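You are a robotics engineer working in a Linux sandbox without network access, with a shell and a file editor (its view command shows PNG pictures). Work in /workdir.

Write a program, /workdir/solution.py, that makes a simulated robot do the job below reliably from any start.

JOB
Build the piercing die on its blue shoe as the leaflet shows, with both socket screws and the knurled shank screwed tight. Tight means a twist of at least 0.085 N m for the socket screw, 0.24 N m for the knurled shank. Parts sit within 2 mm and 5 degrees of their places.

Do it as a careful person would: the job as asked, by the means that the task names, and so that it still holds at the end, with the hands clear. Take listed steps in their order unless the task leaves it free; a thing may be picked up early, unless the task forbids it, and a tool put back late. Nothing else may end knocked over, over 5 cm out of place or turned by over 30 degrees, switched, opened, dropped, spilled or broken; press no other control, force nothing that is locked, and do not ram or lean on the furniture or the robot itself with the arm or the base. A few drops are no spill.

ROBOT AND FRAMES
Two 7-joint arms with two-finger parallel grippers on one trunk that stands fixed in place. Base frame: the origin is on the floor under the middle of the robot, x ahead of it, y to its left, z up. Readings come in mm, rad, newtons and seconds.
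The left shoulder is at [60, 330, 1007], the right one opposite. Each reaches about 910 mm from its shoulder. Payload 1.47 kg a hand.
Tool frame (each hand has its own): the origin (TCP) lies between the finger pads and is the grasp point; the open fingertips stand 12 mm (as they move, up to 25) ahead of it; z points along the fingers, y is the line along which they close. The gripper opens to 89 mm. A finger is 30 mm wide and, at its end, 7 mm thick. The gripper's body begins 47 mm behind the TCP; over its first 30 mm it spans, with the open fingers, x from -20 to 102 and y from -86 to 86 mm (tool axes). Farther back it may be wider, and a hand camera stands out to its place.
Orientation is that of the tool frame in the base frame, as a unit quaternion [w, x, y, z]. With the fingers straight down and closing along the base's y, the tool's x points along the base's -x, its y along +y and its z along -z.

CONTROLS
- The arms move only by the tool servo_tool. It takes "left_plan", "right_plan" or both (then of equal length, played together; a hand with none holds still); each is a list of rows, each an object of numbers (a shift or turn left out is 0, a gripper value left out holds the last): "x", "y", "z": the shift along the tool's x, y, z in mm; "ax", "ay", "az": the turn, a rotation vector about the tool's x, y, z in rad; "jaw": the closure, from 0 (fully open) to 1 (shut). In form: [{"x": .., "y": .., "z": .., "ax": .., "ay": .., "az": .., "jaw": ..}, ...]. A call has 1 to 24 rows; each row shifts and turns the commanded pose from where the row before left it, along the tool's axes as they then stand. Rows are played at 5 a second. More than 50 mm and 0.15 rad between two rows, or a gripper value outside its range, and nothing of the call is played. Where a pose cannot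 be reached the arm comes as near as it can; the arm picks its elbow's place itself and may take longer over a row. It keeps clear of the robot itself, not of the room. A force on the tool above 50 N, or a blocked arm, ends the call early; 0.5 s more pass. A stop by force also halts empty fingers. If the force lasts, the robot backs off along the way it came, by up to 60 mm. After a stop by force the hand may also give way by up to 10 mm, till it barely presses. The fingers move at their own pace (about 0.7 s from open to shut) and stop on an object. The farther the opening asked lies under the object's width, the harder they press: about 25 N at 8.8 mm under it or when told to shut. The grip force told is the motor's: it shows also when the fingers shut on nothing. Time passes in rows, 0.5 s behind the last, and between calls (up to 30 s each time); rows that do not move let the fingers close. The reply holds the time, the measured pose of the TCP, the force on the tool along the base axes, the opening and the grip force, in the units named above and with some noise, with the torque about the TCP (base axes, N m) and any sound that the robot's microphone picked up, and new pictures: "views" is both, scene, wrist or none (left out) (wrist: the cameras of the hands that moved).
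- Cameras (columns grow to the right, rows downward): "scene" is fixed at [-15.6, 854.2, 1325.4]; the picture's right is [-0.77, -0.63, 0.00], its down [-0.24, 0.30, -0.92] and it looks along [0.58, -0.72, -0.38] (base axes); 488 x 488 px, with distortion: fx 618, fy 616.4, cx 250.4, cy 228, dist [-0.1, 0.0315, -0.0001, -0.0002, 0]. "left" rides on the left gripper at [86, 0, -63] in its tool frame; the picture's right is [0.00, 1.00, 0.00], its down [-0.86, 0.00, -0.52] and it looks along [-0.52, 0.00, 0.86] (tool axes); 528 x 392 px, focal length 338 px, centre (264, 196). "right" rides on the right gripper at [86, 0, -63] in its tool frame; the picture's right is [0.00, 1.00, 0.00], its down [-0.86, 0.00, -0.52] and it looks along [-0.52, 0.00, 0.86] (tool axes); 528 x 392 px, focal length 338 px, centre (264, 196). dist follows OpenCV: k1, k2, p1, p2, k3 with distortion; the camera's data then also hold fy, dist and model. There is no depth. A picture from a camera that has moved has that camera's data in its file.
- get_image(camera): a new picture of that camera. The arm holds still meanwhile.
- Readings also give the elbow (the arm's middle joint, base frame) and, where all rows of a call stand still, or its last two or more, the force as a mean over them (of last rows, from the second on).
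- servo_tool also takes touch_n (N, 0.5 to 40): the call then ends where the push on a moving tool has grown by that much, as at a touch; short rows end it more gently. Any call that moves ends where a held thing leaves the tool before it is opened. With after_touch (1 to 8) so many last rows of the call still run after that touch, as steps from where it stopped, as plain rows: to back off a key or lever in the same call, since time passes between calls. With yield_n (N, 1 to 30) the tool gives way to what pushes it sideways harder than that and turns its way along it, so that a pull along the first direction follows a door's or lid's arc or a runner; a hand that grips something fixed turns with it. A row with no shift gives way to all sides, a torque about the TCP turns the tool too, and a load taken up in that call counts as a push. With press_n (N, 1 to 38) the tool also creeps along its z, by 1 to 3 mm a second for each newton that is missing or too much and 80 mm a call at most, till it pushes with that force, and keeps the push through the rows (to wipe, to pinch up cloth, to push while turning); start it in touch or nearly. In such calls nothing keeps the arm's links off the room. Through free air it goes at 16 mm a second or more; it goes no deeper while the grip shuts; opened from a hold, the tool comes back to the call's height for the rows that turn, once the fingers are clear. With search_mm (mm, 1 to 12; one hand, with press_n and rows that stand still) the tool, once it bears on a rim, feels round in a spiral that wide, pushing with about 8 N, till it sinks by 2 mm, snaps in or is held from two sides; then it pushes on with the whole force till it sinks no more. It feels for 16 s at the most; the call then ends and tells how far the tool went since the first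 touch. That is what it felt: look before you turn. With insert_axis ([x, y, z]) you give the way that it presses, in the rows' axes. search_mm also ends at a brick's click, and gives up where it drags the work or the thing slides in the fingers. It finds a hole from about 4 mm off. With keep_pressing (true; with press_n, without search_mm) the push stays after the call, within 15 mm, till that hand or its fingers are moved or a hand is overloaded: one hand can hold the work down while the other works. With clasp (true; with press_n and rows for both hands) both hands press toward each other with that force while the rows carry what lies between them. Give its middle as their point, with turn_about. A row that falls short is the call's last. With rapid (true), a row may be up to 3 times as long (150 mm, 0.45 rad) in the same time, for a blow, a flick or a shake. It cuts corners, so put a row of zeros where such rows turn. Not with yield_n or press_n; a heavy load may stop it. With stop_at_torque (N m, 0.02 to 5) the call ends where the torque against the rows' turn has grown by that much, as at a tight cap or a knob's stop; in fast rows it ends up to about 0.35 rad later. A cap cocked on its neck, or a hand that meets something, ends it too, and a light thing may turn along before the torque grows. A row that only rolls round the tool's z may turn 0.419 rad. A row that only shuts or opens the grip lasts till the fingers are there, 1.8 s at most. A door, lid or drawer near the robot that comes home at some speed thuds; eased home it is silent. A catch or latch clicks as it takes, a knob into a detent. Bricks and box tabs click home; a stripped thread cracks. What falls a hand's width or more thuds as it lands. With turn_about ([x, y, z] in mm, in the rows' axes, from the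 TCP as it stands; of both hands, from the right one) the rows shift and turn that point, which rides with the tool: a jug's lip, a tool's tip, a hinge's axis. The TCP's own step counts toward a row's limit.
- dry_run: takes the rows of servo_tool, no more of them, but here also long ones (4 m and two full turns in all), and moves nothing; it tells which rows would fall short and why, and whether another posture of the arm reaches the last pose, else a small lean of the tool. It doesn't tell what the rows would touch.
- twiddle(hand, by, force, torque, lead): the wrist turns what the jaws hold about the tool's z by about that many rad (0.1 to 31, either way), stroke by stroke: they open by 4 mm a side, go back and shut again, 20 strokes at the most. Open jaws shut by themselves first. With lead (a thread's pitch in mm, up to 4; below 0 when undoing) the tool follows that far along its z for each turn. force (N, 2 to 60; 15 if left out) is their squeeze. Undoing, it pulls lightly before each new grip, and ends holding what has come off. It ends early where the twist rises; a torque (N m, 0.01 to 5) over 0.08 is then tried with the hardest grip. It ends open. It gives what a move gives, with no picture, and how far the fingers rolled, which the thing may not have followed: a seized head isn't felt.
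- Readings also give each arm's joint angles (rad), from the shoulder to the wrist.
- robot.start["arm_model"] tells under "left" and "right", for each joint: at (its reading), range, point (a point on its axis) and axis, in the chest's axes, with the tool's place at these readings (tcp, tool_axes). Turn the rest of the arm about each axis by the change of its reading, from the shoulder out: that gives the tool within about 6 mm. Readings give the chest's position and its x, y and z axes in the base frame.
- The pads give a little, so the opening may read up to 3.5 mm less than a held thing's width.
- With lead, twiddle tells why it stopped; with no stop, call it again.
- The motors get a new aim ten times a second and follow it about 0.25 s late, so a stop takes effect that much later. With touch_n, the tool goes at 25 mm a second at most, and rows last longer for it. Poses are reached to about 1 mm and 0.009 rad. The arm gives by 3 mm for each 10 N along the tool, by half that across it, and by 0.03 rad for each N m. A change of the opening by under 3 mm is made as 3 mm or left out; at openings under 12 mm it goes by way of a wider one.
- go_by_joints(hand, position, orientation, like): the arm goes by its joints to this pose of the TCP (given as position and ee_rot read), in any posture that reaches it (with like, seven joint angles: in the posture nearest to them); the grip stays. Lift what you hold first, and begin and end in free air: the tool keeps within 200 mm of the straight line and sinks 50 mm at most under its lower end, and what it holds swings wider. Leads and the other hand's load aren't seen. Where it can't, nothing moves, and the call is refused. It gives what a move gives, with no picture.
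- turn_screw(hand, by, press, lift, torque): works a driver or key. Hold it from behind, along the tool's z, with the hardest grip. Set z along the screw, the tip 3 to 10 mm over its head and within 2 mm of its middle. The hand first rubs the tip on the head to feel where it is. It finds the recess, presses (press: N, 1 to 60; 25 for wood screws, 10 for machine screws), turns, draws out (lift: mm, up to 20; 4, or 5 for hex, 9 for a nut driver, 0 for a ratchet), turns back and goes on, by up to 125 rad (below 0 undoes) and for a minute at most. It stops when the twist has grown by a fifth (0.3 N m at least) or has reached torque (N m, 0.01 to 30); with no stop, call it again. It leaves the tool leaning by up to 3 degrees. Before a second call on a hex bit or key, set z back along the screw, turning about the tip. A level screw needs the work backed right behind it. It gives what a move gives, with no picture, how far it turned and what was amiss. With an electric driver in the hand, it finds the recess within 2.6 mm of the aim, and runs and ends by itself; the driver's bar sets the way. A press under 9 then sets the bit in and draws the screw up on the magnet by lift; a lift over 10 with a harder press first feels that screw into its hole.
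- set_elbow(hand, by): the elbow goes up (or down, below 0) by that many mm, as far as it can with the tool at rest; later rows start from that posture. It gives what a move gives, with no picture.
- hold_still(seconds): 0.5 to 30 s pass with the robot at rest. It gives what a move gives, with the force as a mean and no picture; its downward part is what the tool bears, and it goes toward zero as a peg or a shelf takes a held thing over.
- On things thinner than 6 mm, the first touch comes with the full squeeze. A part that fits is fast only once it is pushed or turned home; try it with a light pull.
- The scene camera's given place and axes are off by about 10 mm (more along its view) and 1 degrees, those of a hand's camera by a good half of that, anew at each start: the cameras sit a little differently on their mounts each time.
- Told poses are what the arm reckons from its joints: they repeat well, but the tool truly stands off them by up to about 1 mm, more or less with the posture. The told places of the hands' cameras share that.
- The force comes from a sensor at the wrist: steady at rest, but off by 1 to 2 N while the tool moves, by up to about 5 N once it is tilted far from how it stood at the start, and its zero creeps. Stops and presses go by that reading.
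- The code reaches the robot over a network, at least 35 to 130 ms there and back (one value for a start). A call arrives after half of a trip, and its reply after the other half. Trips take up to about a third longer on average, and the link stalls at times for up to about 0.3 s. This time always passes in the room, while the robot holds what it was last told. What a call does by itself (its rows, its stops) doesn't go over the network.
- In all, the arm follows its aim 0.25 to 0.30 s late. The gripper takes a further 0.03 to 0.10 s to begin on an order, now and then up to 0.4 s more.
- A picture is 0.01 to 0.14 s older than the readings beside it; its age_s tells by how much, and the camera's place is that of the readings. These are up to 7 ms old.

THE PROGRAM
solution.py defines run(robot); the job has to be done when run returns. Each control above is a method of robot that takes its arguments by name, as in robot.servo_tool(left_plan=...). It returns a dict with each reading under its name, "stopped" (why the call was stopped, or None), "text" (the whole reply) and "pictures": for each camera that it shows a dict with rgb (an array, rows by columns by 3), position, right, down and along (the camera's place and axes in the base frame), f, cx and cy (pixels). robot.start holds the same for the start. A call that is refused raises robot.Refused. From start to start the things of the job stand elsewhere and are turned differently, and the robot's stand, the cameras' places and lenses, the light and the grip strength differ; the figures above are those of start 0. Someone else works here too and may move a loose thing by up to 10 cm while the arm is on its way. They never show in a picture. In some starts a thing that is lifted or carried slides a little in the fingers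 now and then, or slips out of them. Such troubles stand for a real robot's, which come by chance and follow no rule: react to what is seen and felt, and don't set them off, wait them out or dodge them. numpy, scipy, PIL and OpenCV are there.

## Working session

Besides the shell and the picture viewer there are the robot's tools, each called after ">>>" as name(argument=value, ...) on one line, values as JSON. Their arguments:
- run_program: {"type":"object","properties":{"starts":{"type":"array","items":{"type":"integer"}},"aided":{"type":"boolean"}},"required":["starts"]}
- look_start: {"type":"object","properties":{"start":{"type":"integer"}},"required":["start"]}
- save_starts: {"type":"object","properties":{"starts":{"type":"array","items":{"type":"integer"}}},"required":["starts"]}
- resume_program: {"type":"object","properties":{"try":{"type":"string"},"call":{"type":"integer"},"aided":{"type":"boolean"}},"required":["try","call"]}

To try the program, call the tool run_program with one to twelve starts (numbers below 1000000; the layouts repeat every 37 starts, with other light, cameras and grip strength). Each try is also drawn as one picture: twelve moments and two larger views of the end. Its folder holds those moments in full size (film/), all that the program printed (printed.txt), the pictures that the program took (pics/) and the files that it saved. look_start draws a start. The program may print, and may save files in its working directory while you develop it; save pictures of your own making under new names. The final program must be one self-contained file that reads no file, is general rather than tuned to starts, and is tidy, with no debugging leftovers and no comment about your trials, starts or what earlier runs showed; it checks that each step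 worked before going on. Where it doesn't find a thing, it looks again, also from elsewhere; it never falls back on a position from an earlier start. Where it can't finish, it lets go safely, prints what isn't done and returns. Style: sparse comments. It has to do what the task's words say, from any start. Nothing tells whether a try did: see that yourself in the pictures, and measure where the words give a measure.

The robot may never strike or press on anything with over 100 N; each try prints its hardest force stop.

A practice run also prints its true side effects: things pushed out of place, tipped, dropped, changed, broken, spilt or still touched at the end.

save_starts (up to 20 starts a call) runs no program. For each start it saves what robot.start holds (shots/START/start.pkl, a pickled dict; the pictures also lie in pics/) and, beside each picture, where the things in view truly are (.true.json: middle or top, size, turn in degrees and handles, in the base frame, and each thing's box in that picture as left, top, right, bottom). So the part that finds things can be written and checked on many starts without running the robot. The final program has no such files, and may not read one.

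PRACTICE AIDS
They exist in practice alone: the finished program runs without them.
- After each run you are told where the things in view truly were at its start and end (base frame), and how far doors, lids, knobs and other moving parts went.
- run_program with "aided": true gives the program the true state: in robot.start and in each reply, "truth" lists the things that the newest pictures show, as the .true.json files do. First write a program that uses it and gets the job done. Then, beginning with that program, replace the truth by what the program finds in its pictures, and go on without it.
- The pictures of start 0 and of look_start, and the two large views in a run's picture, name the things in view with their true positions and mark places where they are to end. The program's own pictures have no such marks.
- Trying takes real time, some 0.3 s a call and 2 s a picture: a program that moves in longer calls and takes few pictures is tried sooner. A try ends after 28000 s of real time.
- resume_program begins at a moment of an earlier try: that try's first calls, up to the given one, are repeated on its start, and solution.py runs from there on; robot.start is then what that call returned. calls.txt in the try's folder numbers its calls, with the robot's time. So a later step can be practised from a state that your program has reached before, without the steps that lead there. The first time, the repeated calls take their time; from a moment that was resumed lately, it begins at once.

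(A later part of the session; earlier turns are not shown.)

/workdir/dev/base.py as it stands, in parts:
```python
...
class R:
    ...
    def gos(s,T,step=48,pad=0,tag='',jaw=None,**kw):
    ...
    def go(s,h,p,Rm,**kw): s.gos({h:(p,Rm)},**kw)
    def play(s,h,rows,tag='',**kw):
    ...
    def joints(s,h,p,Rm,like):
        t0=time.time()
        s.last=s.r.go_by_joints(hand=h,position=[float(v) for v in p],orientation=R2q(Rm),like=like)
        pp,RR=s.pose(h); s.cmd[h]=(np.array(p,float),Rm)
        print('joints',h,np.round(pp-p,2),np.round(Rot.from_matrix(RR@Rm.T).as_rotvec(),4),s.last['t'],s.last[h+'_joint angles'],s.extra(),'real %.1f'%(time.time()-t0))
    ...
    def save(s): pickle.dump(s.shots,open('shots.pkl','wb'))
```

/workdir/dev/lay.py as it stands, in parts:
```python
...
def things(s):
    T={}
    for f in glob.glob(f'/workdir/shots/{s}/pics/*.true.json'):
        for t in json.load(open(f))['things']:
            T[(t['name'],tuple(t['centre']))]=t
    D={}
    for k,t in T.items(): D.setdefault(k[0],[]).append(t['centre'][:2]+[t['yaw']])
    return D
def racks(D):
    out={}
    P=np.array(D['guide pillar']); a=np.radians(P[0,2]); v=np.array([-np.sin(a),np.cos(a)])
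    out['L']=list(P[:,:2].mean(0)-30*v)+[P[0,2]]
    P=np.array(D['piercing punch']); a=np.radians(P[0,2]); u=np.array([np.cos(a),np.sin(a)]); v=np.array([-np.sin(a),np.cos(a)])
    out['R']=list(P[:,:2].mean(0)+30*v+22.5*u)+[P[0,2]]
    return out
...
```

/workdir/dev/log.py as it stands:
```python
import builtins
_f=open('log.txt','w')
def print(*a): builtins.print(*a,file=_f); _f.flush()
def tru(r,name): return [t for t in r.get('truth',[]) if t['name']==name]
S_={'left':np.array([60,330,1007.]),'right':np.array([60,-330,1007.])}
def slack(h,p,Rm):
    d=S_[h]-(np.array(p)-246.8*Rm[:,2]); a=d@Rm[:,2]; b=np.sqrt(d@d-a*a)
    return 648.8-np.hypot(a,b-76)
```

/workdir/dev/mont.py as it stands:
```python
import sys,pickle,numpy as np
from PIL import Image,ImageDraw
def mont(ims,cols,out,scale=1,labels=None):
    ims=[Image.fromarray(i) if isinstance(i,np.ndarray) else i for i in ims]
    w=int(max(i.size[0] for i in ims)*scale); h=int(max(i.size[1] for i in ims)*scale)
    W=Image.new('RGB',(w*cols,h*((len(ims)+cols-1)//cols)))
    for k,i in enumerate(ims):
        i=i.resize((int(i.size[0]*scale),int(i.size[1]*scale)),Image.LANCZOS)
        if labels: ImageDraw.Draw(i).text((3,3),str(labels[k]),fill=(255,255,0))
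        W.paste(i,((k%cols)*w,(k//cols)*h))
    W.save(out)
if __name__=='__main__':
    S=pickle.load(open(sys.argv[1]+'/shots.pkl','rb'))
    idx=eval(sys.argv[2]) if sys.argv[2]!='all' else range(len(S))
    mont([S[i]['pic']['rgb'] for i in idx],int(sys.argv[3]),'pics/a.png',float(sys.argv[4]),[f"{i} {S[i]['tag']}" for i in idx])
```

View /workdir/pics/a.png

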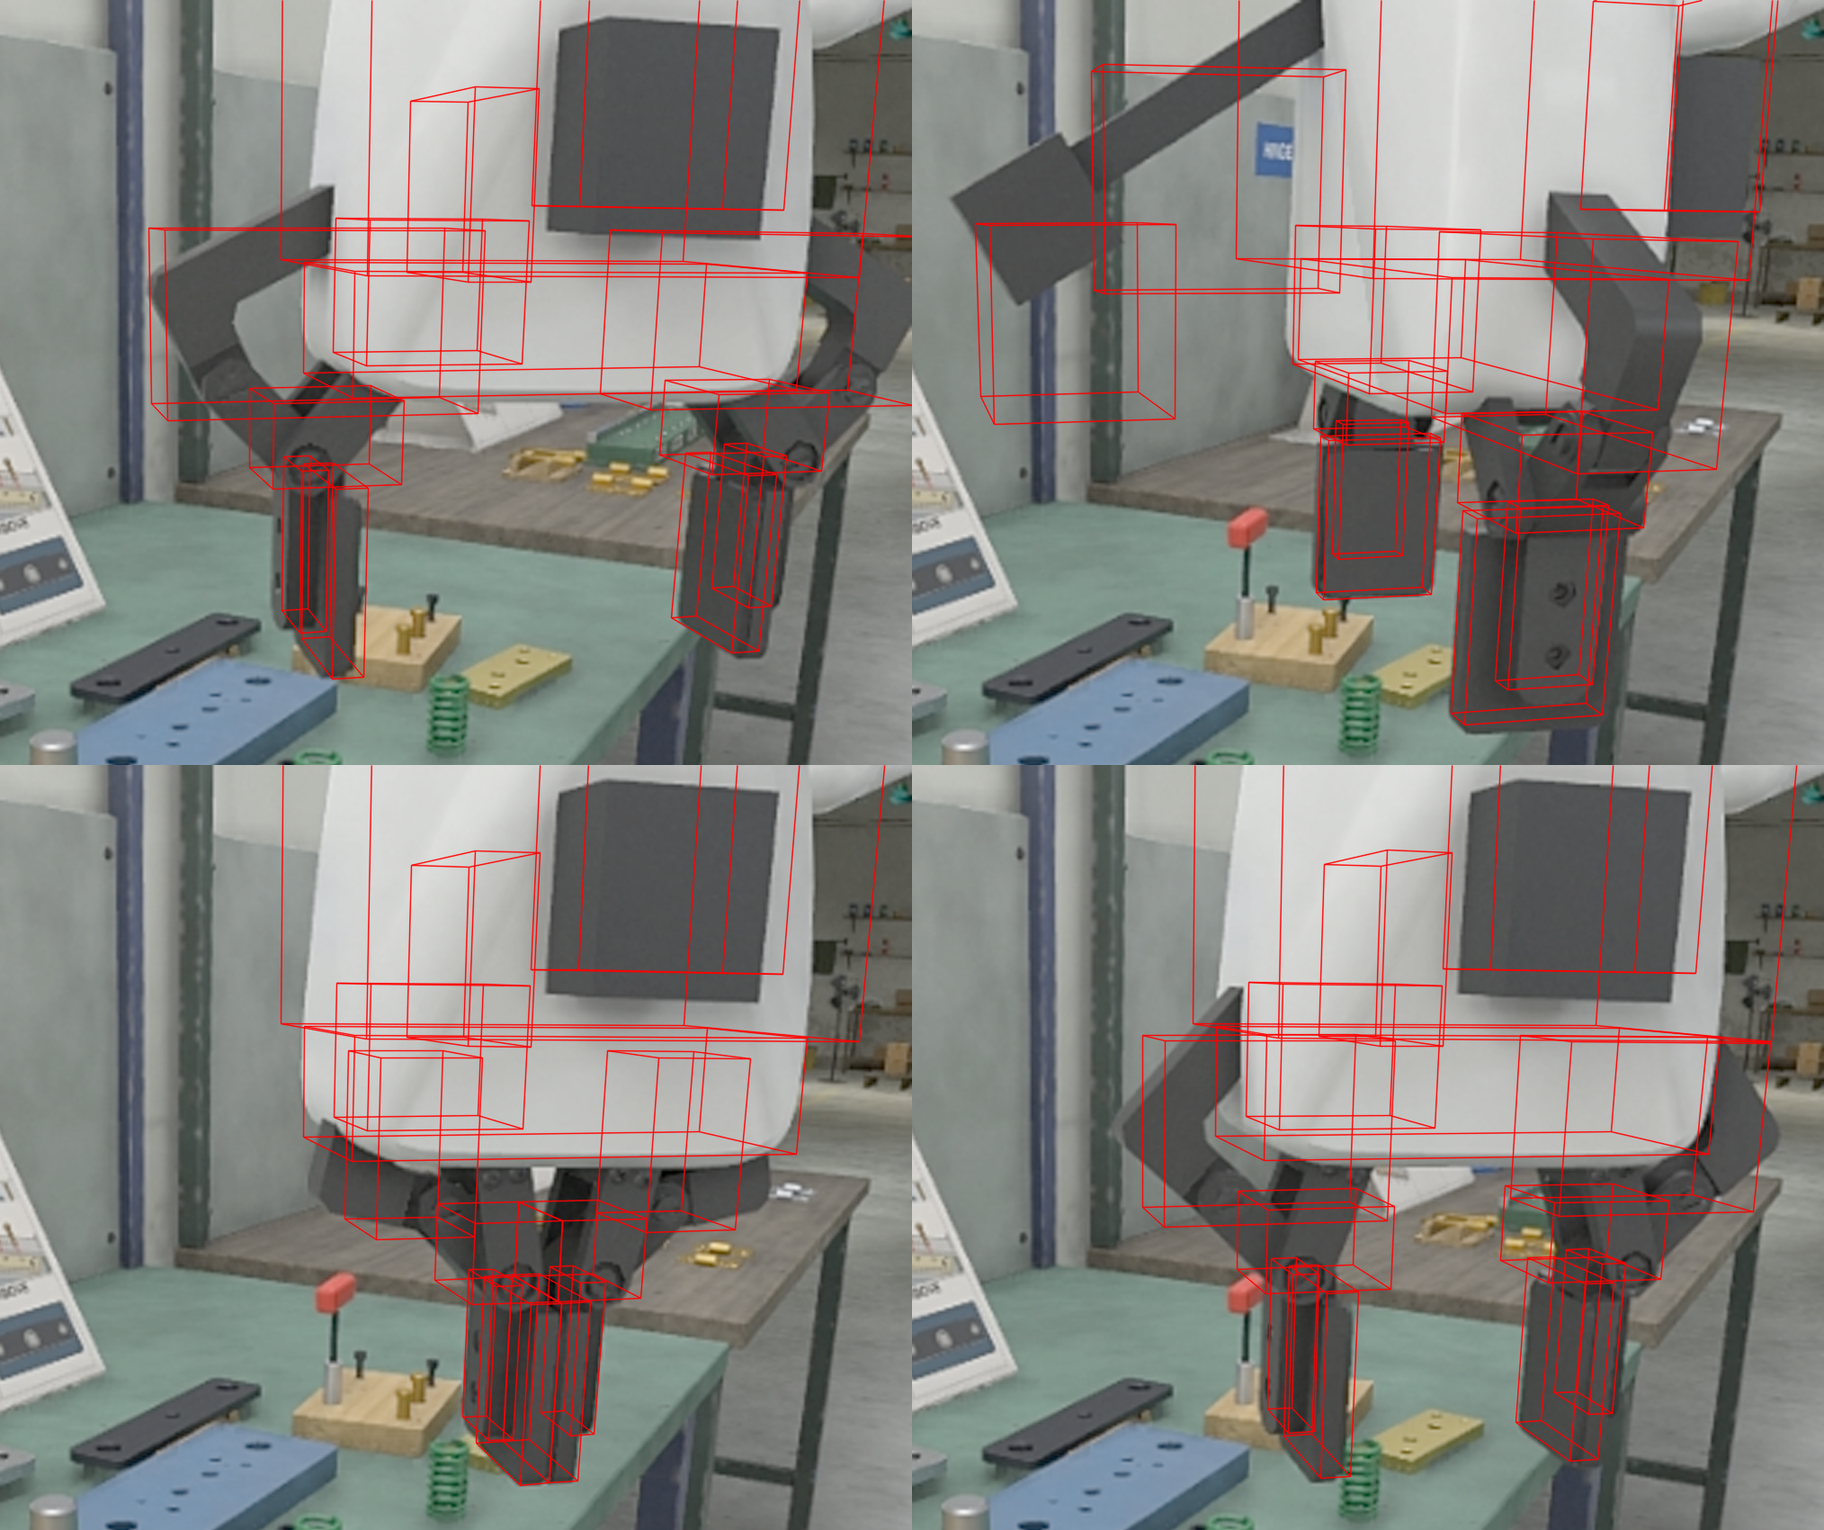

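```bash
cd /workdir; cat > dev/t7.py <<'E'
import numpy as np,math,sys
from scipy.spatial.transform import Rotation as Rot
from lay import things,racks
def rv(v): return Rot.from_rotvec(v).as_matrix()
def Rz(a): return rv([0,0,a])
def ori(head=0.,tilt=0.): return Rz(math.radians(head))@np.diag([1.,-1,-1])@rv([0,math.radians(tilt),0])
SH={'left':np.array([60,330,1007.]),'right':np.array([60,-330,1007.])}
def wrist(h,p,R):
    w=p-246.8*R[:,2]; d=SH[h]-w; d=d-(d@R[:,2])*R[:,2]
    return w+76*d/np.linalg.norm(d)
def slack(h,p,R): return 648.8-np.linalg.norm(SH[h]-wrist(h,p,R))
def tipz(w): return 25-13*(w/89)**2.6
def boxes(w):
    t=tipz(w);h=w/2;B=[]
    for s in(-1,1):
        for x,y0,y1,z0,z1 in((15.5,h,h+7.5,t-42,t),(9,h+7,h+14,t-45,t-9),(13,max(h-10,0),h+24,t-58,t-42),(10,20,max(h+44,54),t-100,t-56)):
            B.append((-x,x,min(s*y0,s*y1),max(s*y0,s*y1),z0,z1))
    B+=[(-20,20,-51,51,-77,-47),(-28,28,-51,51,-100,-77),(-37,37,-47,47,-150,-100),(-58,-30,-19,19,-128,-82),(72,114,-24,24,-106,-58),(30,80,-8,8,-128,-85),(-44,44,-44,44,-290,-150)]
    B=np.array(B); return (B[:,1::2]+B[:,::2])/2,(B[:,1::2]-B[:,::2])/2
def block(c,l,w,z0,z1,st=7):
    a=math.radians(c[2]); g=np.stack(np.meshgrid(np.linspace(-l/2,l/2,int(l/st)+2),np.linspace(-w/2,w/2,int(w/st)+2),np.arange(z1,z0-0.1,-st)),-1).reshape(-1,3)
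    g=g[(abs(g[:,0])>l/2-.1)|(abs(g[:,1])>w/2-.1)|(g[:,2]>z1-.1)]
    return g@Rz(a).T+[c[0],c[1],0]
def clear(h,p,R,w,P):
    c,e=boxes(w); Q=(P-p)@R
    Q=Q[np.hypot(Q[:,0],Q[:,1])<150]
    d=np.linalg.norm(np.maximum(abs(Q[:,None]-c)-e,0),axis=2).min() if len(Q) else 99
    W=wrist(h,p,R); a=p-246.8*R[:,2]
    for A,Bq in((a,W),(W,SH[h])):
        T=P[P[:,2]>800]
        if len(T):
            t=np.clip((T-A)@(Bq-A)/((Bq-A)@(Bq-A)),0,1); d=min(d,np.linalg.norm(T-A-t[:,None]*(Bq-A),axis=1).min()-52)
    return d
def scene(s,name,stage):
    D=things(s);K=racks(D);P=[block([710,-50,-90],230,100,762,762),block(K['L'],135,100,762,762),block(K['R'],135,100,762,762)]
    def at(k,u,v): a=math.radians(K[k][2]); return [K[k][0]+u*math.cos(a)-v*math.sin(a),K[k][1]+u*math.sin(a)+v*math.cos(a),K[k][2]]
    P+=[block(at('R',-30,30),58,16,842,858,5),block(at('R',-30,30),10,10,762,842),block(at('L',45,-30),30,30,762,812),block([710,-50,-90],116,48,762,795)]
    if stage=='early': P+=[block(at('L',40,30),18,18,762,846),block(at('L',-40,30),18,18,762,846)]
    else: P+=[block([710,35,0],22,22,762,846),block([710,-135,0],22,22,762,846)]
    if name=='backing plate' and stage=='late': P+=[block([710,-50,-90],210,46,812,822)]
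    if name=='punch plate': P+=[block(D['backing plate'][0],210,46,761,761)]
    return np.concatenate(P),D[name][0]
def grasps(h,c,t,P,skews,maxroll):
    best=(-99,)
    sg=1 if h=='right' else -1
    for skew in skews:
      for roll in(0,6,12,15,maxroll):
        for tilt in(0,10,20,30,40,50):
            head=c[2]+(180 if h=='right' else 0)
            a=math.radians(c[2]);u=np.array([math.cos(a),math.sin(a),0])
            R=Rz(math.radians(-sg*skew))@rv(u*math.radians(roll))@ori(head,tilt)
            w=62+skew*0.5; tp=tipz(w)
            cen=R@[-15*min(1,tilt/15),0,tp-8]
            low=min((R@[-15,y*(w/2+7),tp])[2] for y in(-1,1))
            p=np.array([c[0]-cen[0],c[1]-cen[1],742-low])
            p[2]=max(p[2],753-3-(R@[-15,0,tp])[2]-3)
            sl=min(slack(h,p,R),slack(h,p+[0,0,30],R))
            if min(sl,25)<=best[0]: continue
            sc=min(sl,25,clear(h,p,R,w,P)*2)
            if sc>best[0]: best=(round(sc),round(sl),skew,roll,tilt)
    return best
if __name__=='__main__':
    for s in range(37):
        o=[]
        for name,h,t,mr in(('punch plate','left',10,20),('backing plate','right',8,17)):
            P,c=scene(s,name,'late')
            o+=[c,grasps(h,c,t,P,[0],mr),grasps(h,c,t,P,[0,10,20,30],mr)]
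        print(s,*o)
E
cd dev; time python3 t7.py
```

```text
0 [878.0, 71.0, -90.0] (-36, -36, 0, 20, 30) (8, 8, 30, 20, 50) [829.0, -161.0, -83.0] (9, 9, 0, 17, 0) (9, 9, 0, 17, 0)
1 [842.0, 78.0, -95.0] (-6, -6, 0, 20, 20) (25, 25, 30, 12, 50) [879.0, -156.0, -94.0] (-27, -27, 0, 17, 30) (3, 5, 30, 12, 40)
2 [874.0, 59.0, -91.0] (-36, -36, 0, 20, 30) (8, 8, 30, 20, 50) [836.0, -220.0, -79.0] (13, 13, 0, 17, 0) (24, 24, 20, 17, 20)
3 [821.0, 77.0, -93.0] (17, 17, 0, 20, 30) (24, 26, 30, 0, 50) [858.0, -197.0, -92.0] (-5, -5, 0, 17, 20) (25, 26, 30, 17, 30)
4 [858.0, 114.0, -97.0] (-15, -15, 0, 20, 20) (25, 28, 30, 20, 50) [884.0, -129.0, -79.0] (-51, -51, 0, 17, 0) (-9, -9, 30, 17, 50)
5 [871.0, 104.0, -84.0] (-14, -14, 0, 20, 30) (25, 27, 30, 20, 50) [817.0, -126.0, -97.0] (2, 2, 0, 6, 50) (2, 2, 0, 6, 50)
6 [882.0, 83.0, -85.0] (-30, -30, 0, 20, 40) (11, 11, 30, 20, 50) [822.0, -173.0, -99.0] (11, 33, 0, 17, 20) (11, 33, 0, 17, 20)
7 [849.0, 113.0, -103.0] (-10, -10, 0, 20, 0) (25, 25, 30, 20, 40) [861.0, -209.0, -83.0] (-13, -13, 0, 17, 0) (3, 6, 30, 17, 20)
8 [866.0, 53.0, -103.0] (-42, -42, 0, 20, 10) (-1, -1, 30, 20, 50) [817.0, -202.0, -82.0] (9, 9, 0, 12, 0) (13, 13, 10, 12, 10)
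9 [876.0, 94.0, -99.0] (-39, -39, 0, 20, 10) (4, 4, 30, 20, 50) [844.0, -174.0, -98.0] (15, 15, 0, 17, 30) (22, 23, 20, 12, 30)
10 [829.0, 134.0, -94.0] (20, 20, 0, 20, 20) (25, 27, 10, 20, 20) [813.0, -225.0, -98.0] (14, 26, 0, 15, 0) (17, 25, 10, 12, 10)
11 [850.0, 95.0, -94.0] (-9, -9, 0, 20, 20) (25, 28, 30, 15, 50) [820.0, -224.0, -88.0] (0, 9, 0, 12, 0) (0, 9, 0, 12, 0)
12 [863.0, 60.0, -89.0] (-22, -22, 0, 20, 30) (20, 20, 30, 20, 50) [816.0, -213.0, -83.0] (25, 32, 0, 17, 0) (25, 32, 0, 17, 0)
13 [862.0, 63.0, -98.0] (-32, -32, 0, 20, 20) (13, 13, 30, 20, 50) [800.0, -166.0, -89.0] (0, 3, 0, 6, 20) (0, 3, 0, 6, 20)
14 [871.0, 69.0, -79.0] (-12, -12, 0, 20, 40) (21, 21, 30, 20, 50) [846.0, -163.0, -97.0] (11, 11, 0, 17, 30) (20, 25, 30, 12, 30)
15 [839.0, 113.0, -89.0] (12, 12, 0, 20, 30) (25, 27, 10, 20, 40) [870.0, -193.0, -101.0] (-4, -4, 0, 17, 40) (21, 22, 20, 15, 40)
16 [853.0, 73.0, -82.0] (2, 2, 0, 20, 40) (23, 28, 30, 20, 40) [828.0, -206.0, -81.0] (19, 19, 0, 17, 0) (25, 25, 20, 15, 20)
17 [872.0, 82.0, -100.0] (-39, -39, 0, 20, 20) (4, 4, 30, 20, 50) [853.0, -161.0, -61.0] (-17, -17, 0, 17, 0) (-7, -7, 30, 17, 30)
18 [868.0, 57.0, -91.0] (-31, -31, 0, 20, 30) (13, 13, 30, 20, 50) [855.0, -199.0, -97.0] (0, 2, 0, 17, 20) (0, 2, 0, 17, 20)
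19 [855.0, 69.0, -100.0] (-25, -25, 0, 20, 20) (14, 18, 30, 20, 50) [840.0, -170.0, -97.0] (17, 17, 0, 17, 30) (25, 30, 10, 15, 40)
20 [832.0, 48.0, -96.0] (-5, -5, 0, 20, 20) (15, 16, 30, 6, 50) [862.0, -207.0, -101.0] (4, 4, 0, 17, 30) (18, 18, 20, 6, 50)
21 [854.0, 70.0, -63.0] (23, 23, 0, 20, 40) (25, 29, 10, 12, 50) [821.0, -174.0, -89.0] (24, 24, 0, 17, 10) (24, 24, 0, 17, 10)
22 [839.0, 123.0, -99.0] (4, 4, 0, 20, 10) (25, 25, 20, 20, 30) [850.0, -210.0, -92.0] (0, 1, 0, 17, 10) (3, 3, 10, 17, 10)
23 [840.0, 116.0, -103.0] (-1, -1, 0, 20, 10) (25, 25, 30, 15, 50) [865.0, -179.0, -93.0] (-13, -13, 0, 17, 30) (18, 18, 30, 17, 30)
24 [870.0, 53.0, -99.0] (-43, -43, 0, 20, 20) (1, 1, 30, 20, 50) [859.0, -181.0, -106.0] (16, 16, 0, 17, 40) (25, 26, 20, 17, 30)
25 [830.0, 100.0, -93.0] (13, 13, 0, 20, 20) (25, 26, 10, 20, 30) [872.0, -133.0, -91.0] (-28, -28, 0, 17, 30) (2, 2, 30, 17, 30)
26 [853.0, 89.0, -89.0] (-6, -6, 0, 20, 30) (25, 26, 20, 20, 50) [829.0, -147.0, -79.0] (6, 6, 0, 17, 10) (6, 6, 10, 15, 30)
27 [877.0, 102.0, -87.0] (-25, -25, 0, 20, 30) (19, 19, 30, 20, 50) [853.0, -169.0, -69.0] (-13, -13, 0, 17, 0) (6, 6, 30, 17, 40)
28 [852.0, 86.0, -87.0] (-3, -3, 0, 20, 30) (25, 29, 20, 20, 50) [833.0, -189.0, -104.0] (25, 28, 0, 17, 20) (25, 28, 0, 17, 20)
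29 [855.0, 73.0, -68.0] (22, 24, 0, 20, 50) (25, 26, 10, 20, 40) [867.0, -183.0, -105.0] (0, 0, 0, 15, 40) (0, 0, 0, 15, 40)
30 [859.0, 88.0, -110.0] (-27, -27, 0, 20, 0) (0, 0, 30, 20, 40) [851.0, -204.0, -105.0] (20, 20, 0, 17, 30) (25, 30, 30, 12, 30)
31 [864.0, 95.0, -105.0] (-30, -30, 0, 20, 10) (5, 5, 30, 20, 50) [824.0, -220.0, -103.0] (16, 24, 0, 15, 10) (16, 24, 0, 15, 10)
32 [849.0, 77.0, -77.0] (15, 15, 0, 20, 50) (25, 25, 30, 0, 50) [859.0, -191.0, -76.0] (-14, -14, 0, 17, 0) (5, 5, 30, 15, 30)
33 [849.0, 81.0, -101.0] (-17, -17, 0, 20, 10) (24, 24, 30, 20, 50) [837.0, -154.0, -70.0] (0, 0, 0, 17, 0) (17, 17, 30, 15, 40)
34 [852.0, 98.0, -82.0] (7, 7, 0, 20, 40) (25, 25, 20, 12, 50) [850.0, -179.0, -77.0] (-8, -8, 0, 17, 0) (14, 14, 30, 15, 30)
35 [827.0, 76.0, -104.0] (1, 1, 0, 20, 10) (24, 26, 30, 15, 40) [849.0, -211.0, -87.0] (1, 1, 0, 17, 10) (12, 13, 30, 15, 20)
36 [840.0, 122.0, -89.0] (12, 12, 0, 20, 30) (25, 30, 20, 15, 40) [831.0, -174.0, -87.0] (14, 14, 0, 17, 20) (22, 26, 10, 17, 30)
real	0m5.787s
user	0m5.505s
sys	0m0.352s
```

```bash
cd /workdir; cat dev/base.py dev/log.py > solution.py; cat >> solution.py <<'E'
def run(robot):
    a=R(robot)
    like=[0.3,0.2,0.0,1.9,0.0,0.8,0.0]
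    a.joints('left',[560,230,1020],ori(0,20),like)
    a.joints('right',[560,-260,1020],ori(0,20),like)
    a.gos({'left':([680,430,1020],ori(0,28)),'right':([680,-500,1020],ori(0,28))},pad=1,views='wrist',tag='outer')
    T=robot.start['truth']
    def one(n,k=0): return np.array([t for t in T if t['name']==n][k]['centre'])
    def lift(h,xy,top,grip,jaw,tag,head=0,tilt=30):
        Rm=ori(head,tilt); tip=25-13*(1-jaw)**2.6
        p=np.array([xy[0],xy[1],top-grip-(Rm@[-15,0,tip])[2]])
        a.go(h,[p[0],p[1],960],Rm,jaw=jaw-0.2)
        a.go(h,p+[-10,0,grip+25],Rm,pad=1,views='wrist',tag=tag+' hover')
        a.go(h,p+[0,0,grip+5],Rm)
        a.go(h,p,Rm,touch_n=6,pad=1,views='wrist',tag=tag+' down')
        a.play(h,[{'jaw':1.0},{},{}],views='wrist',tag=tag+' shut')
        a.go(h,p+[0,0,60],Rm,step=15,pad=2,views='wrist',tag=tag+' up')
        a.go(h,[p[0],p[1],980],Rm)
        s=1 if h=='left' else -1; o='right' if h=='left' else 'left'
        a.go(h,[560,s*40,980],Rm,pad=2,views='wrist',tag=tag+' carried')
        a.last=robot.hold_still(seconds=1); print('weight',tag,a.last[h+'_ft_force'],a.last[h+'_width'])
        a.go(o,[560,-s*130,975],ori(s*90,75),pad=1,views='wrist',tag=tag+' side')
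        a.go(o,[560,-s*300,1000],ori(0,30))
        a.go(h,[p[0],p[1],980],Rm)
        a.go(h,p+[0,0,25],Rm)
        a.go(h,p+[0,0,0.5],Rm,touch_n=6)
        a.play(h,[{'jaw':jaw-0.2},{},{}])
        a.go(h,[p[0],p[1],980],Rm)
        a.go(h,[560,s*300,1000],ori(0,30))
    d=one('steel dowel')
    if abs(d[0]-691)<2:
        lift('left',d,791,22,0.9,'dowel'); lift('left',one('guide pillar'),846,30,0.8,'pillar')
    elif abs(d[0]-687)<2:
        p=one('steel dowel',1); lift('left',2*p-d,812,25,0.7,'shank'); lift('left',one('die bush'),755,7,0.82,'bush',tilt=15)
    elif abs(d[0]-680)<2:
        lift('right',one('piercing punch'),784,14,0.84,'punch'); lift('right',one('socket screw'),784,12,0.88,'screw')
    else:
        lift('left',one('die spring'),790,25,0.7,'spring')
        s=[t for t in T if t['name']=='stripper bridge'][0]
        lift('right',s['centre'],752,10,0.46,'stripper',head=s['yaw']+180,tilt=10)
    a.save()
E
```

```text
(no output)
```

>>> run_program(starts=[0,16,5,13], aided=true)

```text
start 0: the program ran to its end; ended at 73 s after 37 calls; force stops 0; side effects: none; picture: runs/008_start0/film.png
truly, at the start (base frame, mm): die block middle [599.0, 185.0, 747.0], turned -87.0 degrees; stripper bridge middle [587.0, -290.0, 746.0], turned -79.0 degrees; punch plate middle [878.0, 71.0, 758.0], turned -90.0 degrees; backing plate middle [829.0, -161.0, 757.0], turned -83.0 degrees; guide pillar middle [751.0, 244.0, 796.0], turned -82.0 degrees; die spring middle [524.0, -46.0, 765.0], turned -101.0 degrees; steel dowel middle [691.0, 241.0, 768.0], turned -82.0 degrees; die bush middle [693.0, 96.0, 747.0], turned -115.0 degrees; piercing punch middle [689.0, -233.0, 765.0], turned -91.0 degrees; guide pillar middle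 [762.0, 164.0, 796.0], turned -82.0 degrees; die spring middle [631.0, -176.0, 765.0], turned -86.0 degrees; steel dowel middle [697.0, 196.0, 768.0], turned -82.0 degrees; die bush middle [598.0, -32.0, 747.0], turned -113.0 degrees; piercing punch middle [688.0, -278.0, 765.0], turned -91.0 degrees; socket screw middle [688.0, -323.0, 765.0], turned -91.0 degrees; socket screw middle [748.0, -323.0, 765.0], turned -91.0 degrees
truly, at the end (base frame, mm): die block middle [599.0, 185.0, 747.0], turned -87.0 degrees; stripper bridge middle [587.0, -290.0, 746.0], turned -79.0 degrees; punch plate middle [878.0, 71.0, 758.0], turned -90.0 degrees; backing plate middle [829.0, -161.0, 757.0], turned -83.0 degrees; guide pillar middle [752.0, 244.0, 796.0], turned -82.0 degrees; die spring middle [524.0, -46.0, 765.0], turned -101.0 degrees; steel dowel middle [691.0, 241.0, 768.0], turned -82.0 degrees; die bush middle [693.0, 96.0, 747.0], turned -115.0 degrees; piercing punch middle [689.0, -233.0, 765.0], turned -91.0 degrees; guide pillar middle [762.0, 164.0, 796.0], turned -82.0 degrees; die spring middle [631.0, -176.0, 765.0], turned -86.0 degrees; steel dowel middle [697.0, 196.0, 768.0], turned -82.0 degrees; die bush middle [598.0, -32.0, 747.0], turned -113.0 degrees; piercing punch middle [688.0, -278.0, 765.0], turned -91.0 degrees; socket screw middle [688.0, -323.0, 765.0], turned -91.0 degrees; socket screw middle [748.0, -323.0, 765.0], turned -91.0 degrees

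start 16: the program ran to its end; ended at 74 s after 37 calls; force stops 0; side effects: none; picture: runs/008_start16/film.png
truly, at the start (base frame, mm): die block middle [571.0, 143.0, 747.0], turned -70.0 degrees; stripper bridge middle [556.0, -299.0, 746.0], turned -87.0 degrees; punch plate middle [853.0, 73.0, 758.0], turned -82.0 degrees; backing plate middle [828.0, -206.0, 757.0], turned -81.0 degrees; guide pillar middle [747.0, 252.0, 796.0], turned -88.0 degrees; die spring middle [533.0, -50.0, 765.0], turned -113.0 degrees; steel dowel middle [687.0, 255.0, 768.0], turned -88.0 degrees; die bush middle [679.0, 105.0, 747.0], turned -76.0 degrees; piercing punch middle [655.0, -279.0, 765.0], turned -87.0 degrees; guide pillar middle [749.0, 172.0, 796.0], turned -88.0 degrees; die spring middle [522.0, -112.0, 765.0], turned -85.0 degrees; steel dowel middle [688.0, 210.0, 768.0], turned -88.0 degrees; die bush middle [565.0, -111.0, 747.0], turned -117.0 degrees; piercing punch middle [657.0, -324.0, 765.0], turned -87.0 degrees; socket screw middle [660.0, -369.0, 765.0], turned -87.0 degrees; socket screw middle [720.0, -365.0, 765.0], turned -87.0 degrees
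truly, at the end (base frame, mm): die block middle [571.0, 143.0, 747.0], turned -70.0 degrees; stripper bridge middle [556.0, -299.0, 746.0], turned -87.0 degrees; punch plate middle [853.0, 73.0, 758.0], turned -82.0 degrees; backing plate middle [828.0, -206.0, 757.0], turned -81.0 degrees; guide pillar middle [747.0, 252.0, 796.0], turned -88.0 degrees; die spring middle [533.0, -50.0, 765.0], turned -113.0 degrees; steel dowel middle [687.0, 256.0, 768.0], turned -88.0 degrees; die bush middle [680.0, 105.0, 747.0], turned -76.0 degrees; piercing punch middle [655.0, -279.0, 765.0], turned -87.0 degrees; guide pillar middle [749.0, 172.0, 796.0], turned -88.0 degrees; die spring middle [522.0, -112.0, 765.0], turned -85.0 degrees; steel dowel middle [688.0, 211.0, 768.0], turned -88.0 degrees; die bush middle [565.0, -111.0, 747.0], turned -117.0 degrees; piercing punch middle [657.0, -324.0, 765.0], turned -87.0 degrees; socket screw middle [660.0, -369.0, 765.0], turned -87.0 degrees; socket screw middle [720.0, -365.0, 765.0], turned -87.0 degrees

start 5: the program ran to its end; ended at 73 s after 37 calls; force stops 0; side effects: none; picture: runs/008_start5/film.png
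truly, at the start (base frame, mm): die block middle [549.0, 144.0, 747.0], turned -96.0 degrees; stripper bridge middle [550.0, -285.0, 746.0], turned -80.0 degrees; punch plate middle [871.0, 104.0, 758.0], turned -84.0 degrees; backing plate middle [817.0, -126.0, 757.0], turned -97.0 degrees; guide pillar middle [739.0, 253.0, 796.0], turned -95.0 degrees; die spring middle [583.0, 52.0, 765.0], turned -102.0 degrees; steel dowel middle [680.0, 263.0, 768.0], turned -95.0 degrees; die bush middle [636.0, 14.0, 747.0], turned -103.0 degrees; piercing punch middle [664.0, -270.0, 765.0], turned -93.0 degrees; guide pillar middle [733.0, 174.0, 796.0], turned -95.0 degrees; die spring middle [686.0, -207.0, 765.0], turned -83.0 degrees; steel dowel middle [676.0, 219.0, 768.0], turned -95.0 degrees; die bush middle [589.0, -138.0, 747.0], turned -118.0 degrees; piercing punch middle [662.0, -315.0, 765.0], turned -93.0 degrees; socket screw middle [660.0, -360.0, 765.0], turned -93.0 degrees; socket screw middle [720.0, -363.0, 765.0], turned -93.0 degrees
truly, at the end (base frame, mm): die block middle [549.0, 144.0, 747.0], turned -96.0 degrees; stripper bridge middle [550.0, -285.0, 746.0], turned -80.0 degrees; punch plate middle [871.0, 104.0, 758.0], turned -84.0 degrees; backing plate middle [817.0, -126.0, 757.0], turned -97.0 degrees; guide pillar middle [739.0, 253.0, 796.0], turned -95.0 degrees; die spring middle [583.0, 52.0, 765.0], turned -102.0 degrees; steel dowel middle [680.0, 263.0, 768.0], turned -95.0 degrees; die bush middle [636.0, 14.0, 747.0], turned -103.0 degrees; piercing punch middle [665.0, -270.0, 765.0], turned -94.0 degrees; guide pillar middle [733.0, 174.0, 796.0], turned -95.0 degrees; die spring middle [686.0, -207.0, 765.0],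 turned -83.0 degrees; steel dowel middle [676.0, 219.0, 768.0], turned -95.0 degrees; die bush middle [589.0, -138.0, 747.0], turned -118.0 degrees; piercing punch middle [662.0, -315.0, 765.0], turned -93.0 degrees; socket screw middle [660.0, -361.0, 765.0], turned -95.0 degrees; socket screw middle [720.0, -363.0, 765.0], turned -93.0 degrees

start 13: the program ran to its end; ended at 74 s after 37 calls; force stops 0; side effects: none; picture: runs/008_start13/film.png
truly, at the start (base frame, mm): die block middle [584.0, 208.0, 747.0], turned -95.0 degrees; stripper bridge middle [576.0, -283.0, 746.0], turned -99.0 degrees; punch plate middle [862.0, 63.0, 758.0], turned -98.0 degrees; backing plate middle [800.0, -166.0, 757.0], turned -89.0 degrees; guide pillar middle [725.0, 226.0, 796.0], turned -75.0 degrees; die spring middle [583.0, 30.0, 765.0], turned -116.0 degrees; steel dowel middle [666.0, 215.0, 768.0], turned -75.0 degrees; die bush middle [549.0, -25.0, 747.0], turned -125.0 degrees; piercing punch middle [647.0, -246.0, 765.0], turned -82.0 degrees; guide pillar middle [747.0, 149.0, 796.0], turned -75.0 degrees; die spring middle [568.0, -132.0, 765.0], turned -72.0 degrees; steel dowel middle [678.0, 172.0, 768.0], turned -75.0 degrees; die bush middle [630.0, -27.0, 747.0], turned -72.0 degrees; piercing punch middle [654.0, -290.0, 765.0], turned -82.0 degrees; socket screw middle [660.0, -335.0, 765.0], turned -82.0 degrees; socket screw middle [720.0, -326.0, 765.0], turned -82.0 degrees
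truly, at the end (base frame, mm): die block middle [584.0, 208.0, 747.0], turned -95.0 degrees; stripper bridge middle [576.0, -283.0, 746.0], turned -99.0 degrees; punch plate middle [862.0, 63.0, 758.0], turned -98.0 degrees; backing plate middle [800.0, -166.0, 757.0], turned -89.0 degrees; guide pillar middle [725.0, 226.0, 796.0], turned -75.0 degrees; die spring middle [584.0, 31.0, 765.0], turned -115.0 degrees; steel dowel middle [666.0, 215.0, 768.0], turned -75.0 degrees; die bush middle [549.0, -25.0, 747.0], turned -125.0 degrees; piercing punch middle [647.0, -246.0, 765.0], turned -82.0 degrees; guide pillar middle [747.0, 149.0, 796.0], turned -75.0 degrees; die spring middle [568.0, -132.0, 765.0], turned -72.0 degrees; steel dowel middle [678.0, 172.0, 768.0], turned -75.0 degrees; die bush middle [630.0, -27.0, 747.0], turned -72.0 degrees; piercing punch middle [654.0, -290.0, 765.0], turned -82.0 degrees; socket screw middle [660.0, -335.0, 765.0], turned -82.0 degrees; socket screw middle [720.0, -326.0, 765.0], turned -82.0 degrees
```

```bash
cd /workdir; grep -h "weight\|stopped\|reach" runs/008_start*/log.txt | cut -c1-200; python3 - <<'E'
import pickle,sys,numpy as np
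sys.path.insert(0,'dev')
from mont import mont
S=[x for s in (0,16,5,13) for x in pickle.load(open(f'runs/008_start{s}/shots.pkl','rb'))]
A=[x for x in S if x['tag'].endswith('side')]
mont([x['pic']['rgb'] for x in A]+[x['pic']['rgb'] for x in S if x['tag']=='outer'][:4],4,'pics/a.png',0.93,[x['tag'] for x in A]+['outer']*4)
A=[x for t in('hover','up','carried') for x in S if x['tag'].endswith(t)]
mont([x['pic']['rgb'][110:,144:384] for x in A],8,'pics/b.png',1.03,[x['tag'] for x in A])
E
```

```text
weight dowel [-1.0, 0.5, -0.6] 8.0
weight pillar [-1.0, 0.6, -2.6] 17.5
weight spring [-0.1, -0.2, -0.1] 26.8
weight stripper [0.1, 0.1, -4.1] 48.0
weight shank [0.2, -0.4, -2.0] 24.8
weight bush [0.3, -0.1, -0.2] 16.1
weight punch [0.5, -0.3, -0.2] 14.1
weight screw [0.2, 0.0, -0.2] 9.6
```

View /workdir/pics/a.png

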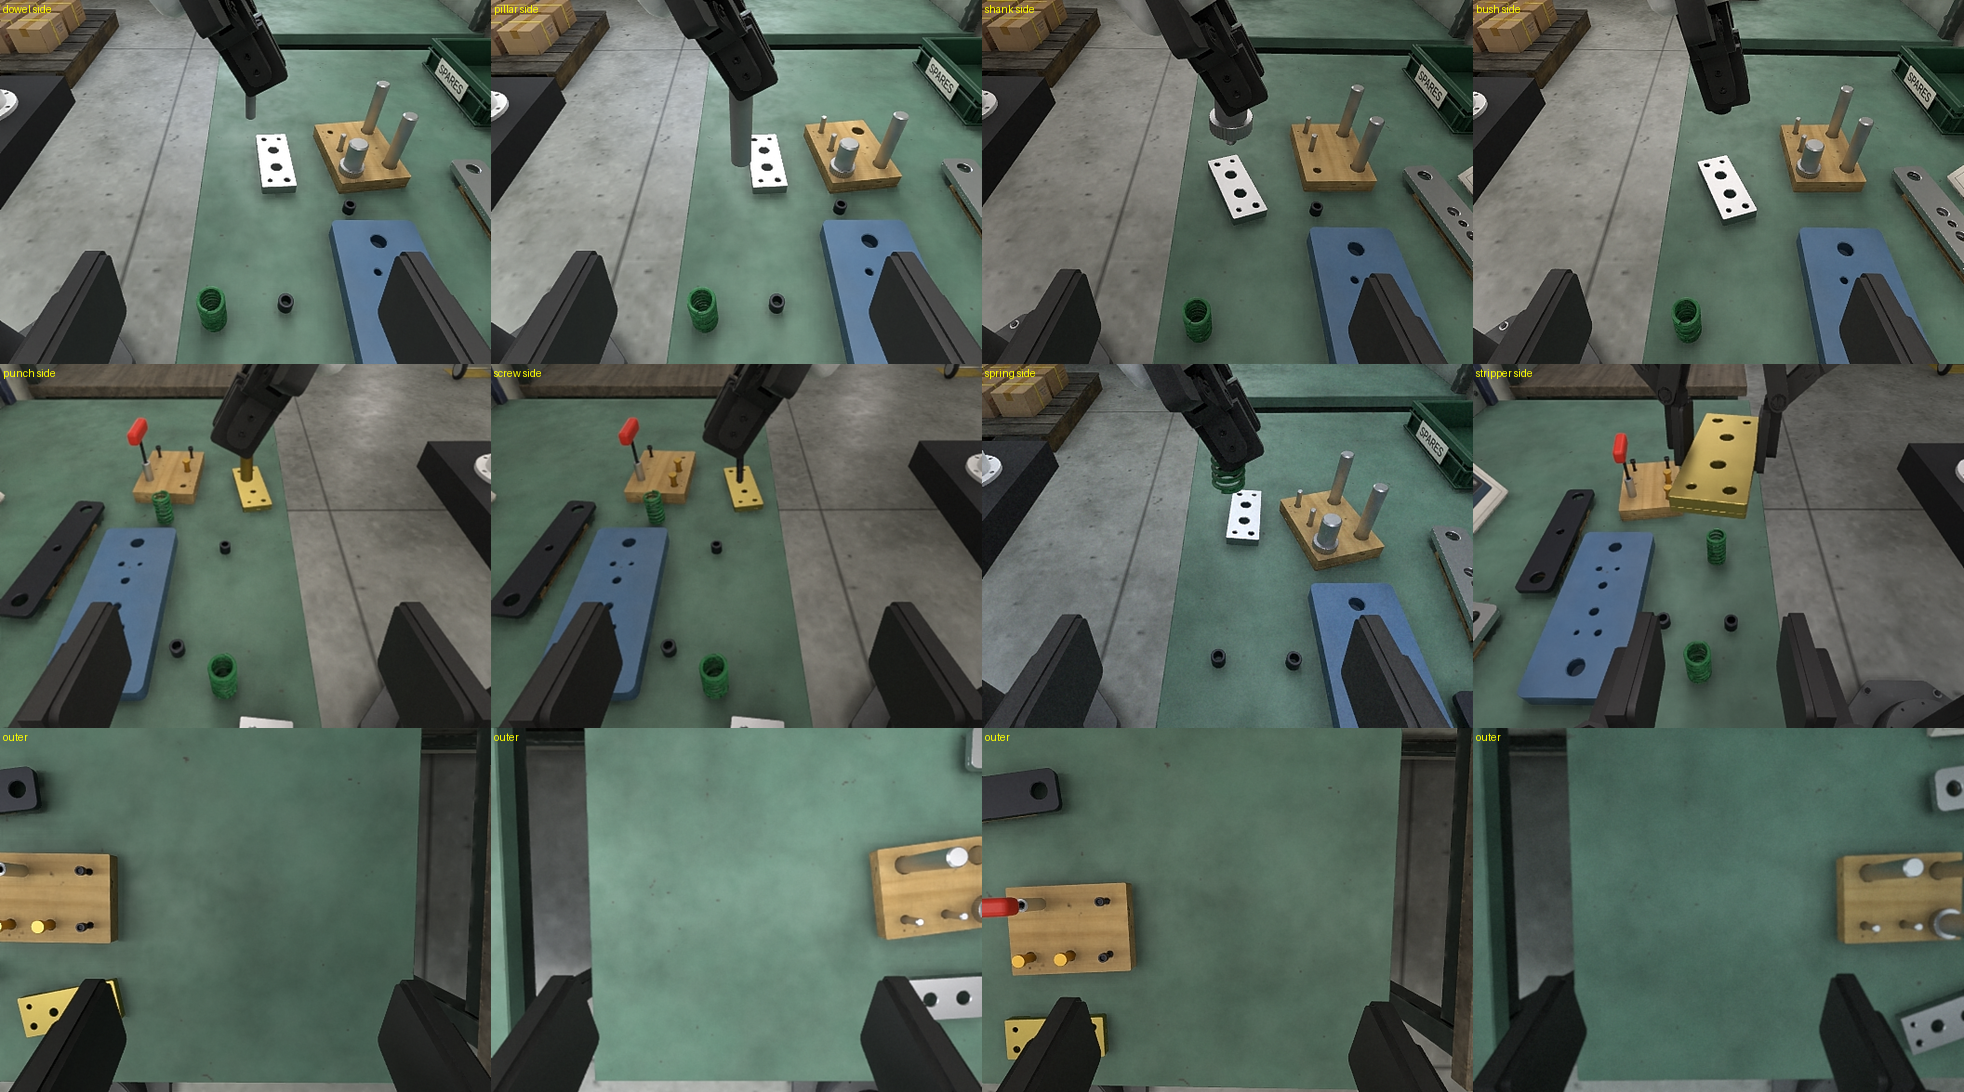

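View /workdir/pics/b.png

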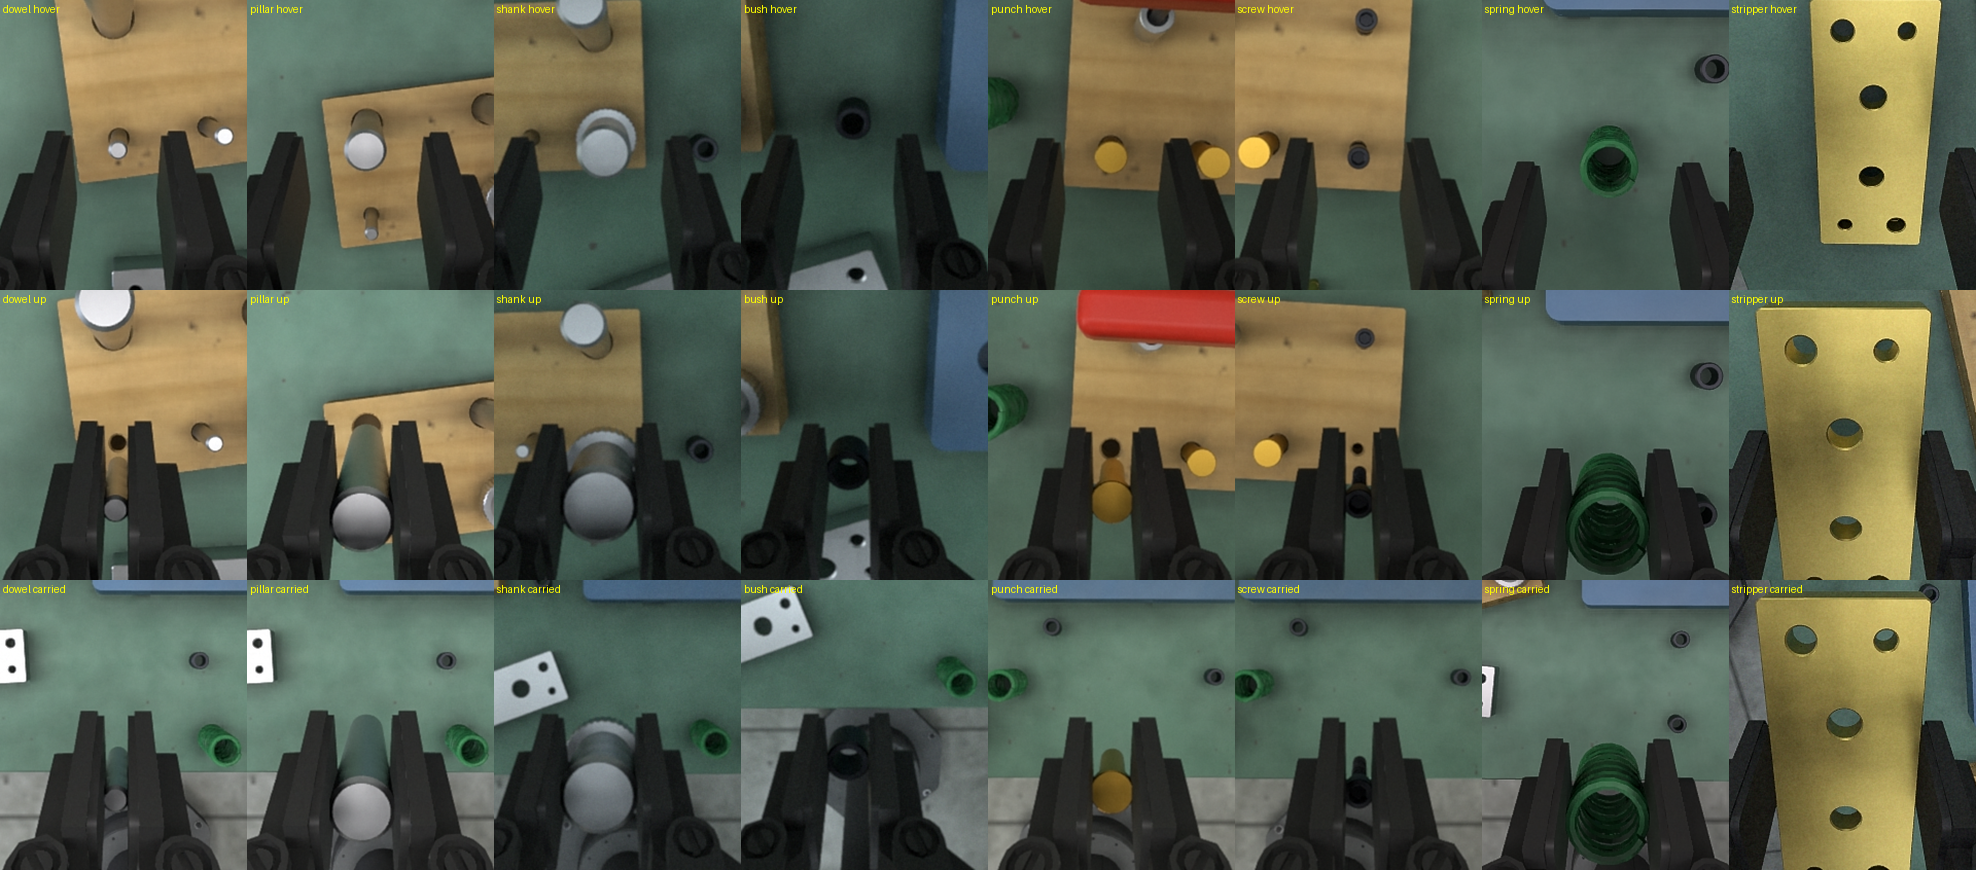

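```bash
cd /workdir; python3 - <<'E'
import pickle,sys,numpy as np,cv2
sys.path.insert(0,'dev')
from mont import mont
S=[x for s in (0,16,5,13) for x in pickle.load(open(f'runs/008_start{s}/shots.pkl','rb'))]
g=lambda im:(255*(im/255)**0.6).astype('u1')
A=[x for x in S if x['tag'].endswith('down') and 'strip' not in x['tag']]
B=[x for x in S if x['tag'].endswith('side') and 'strip' not in x['tag']]
ims=[g(x['pic']['rgb'][230:392,214:314]) for x in A]+[g(x['pic']['rgb'][40:202,214:314]) for x in B]
mont(ims,7,'pics/a.png',2.8,[x['tag'] for x in A+B])
E
```

```text
(no output)
```

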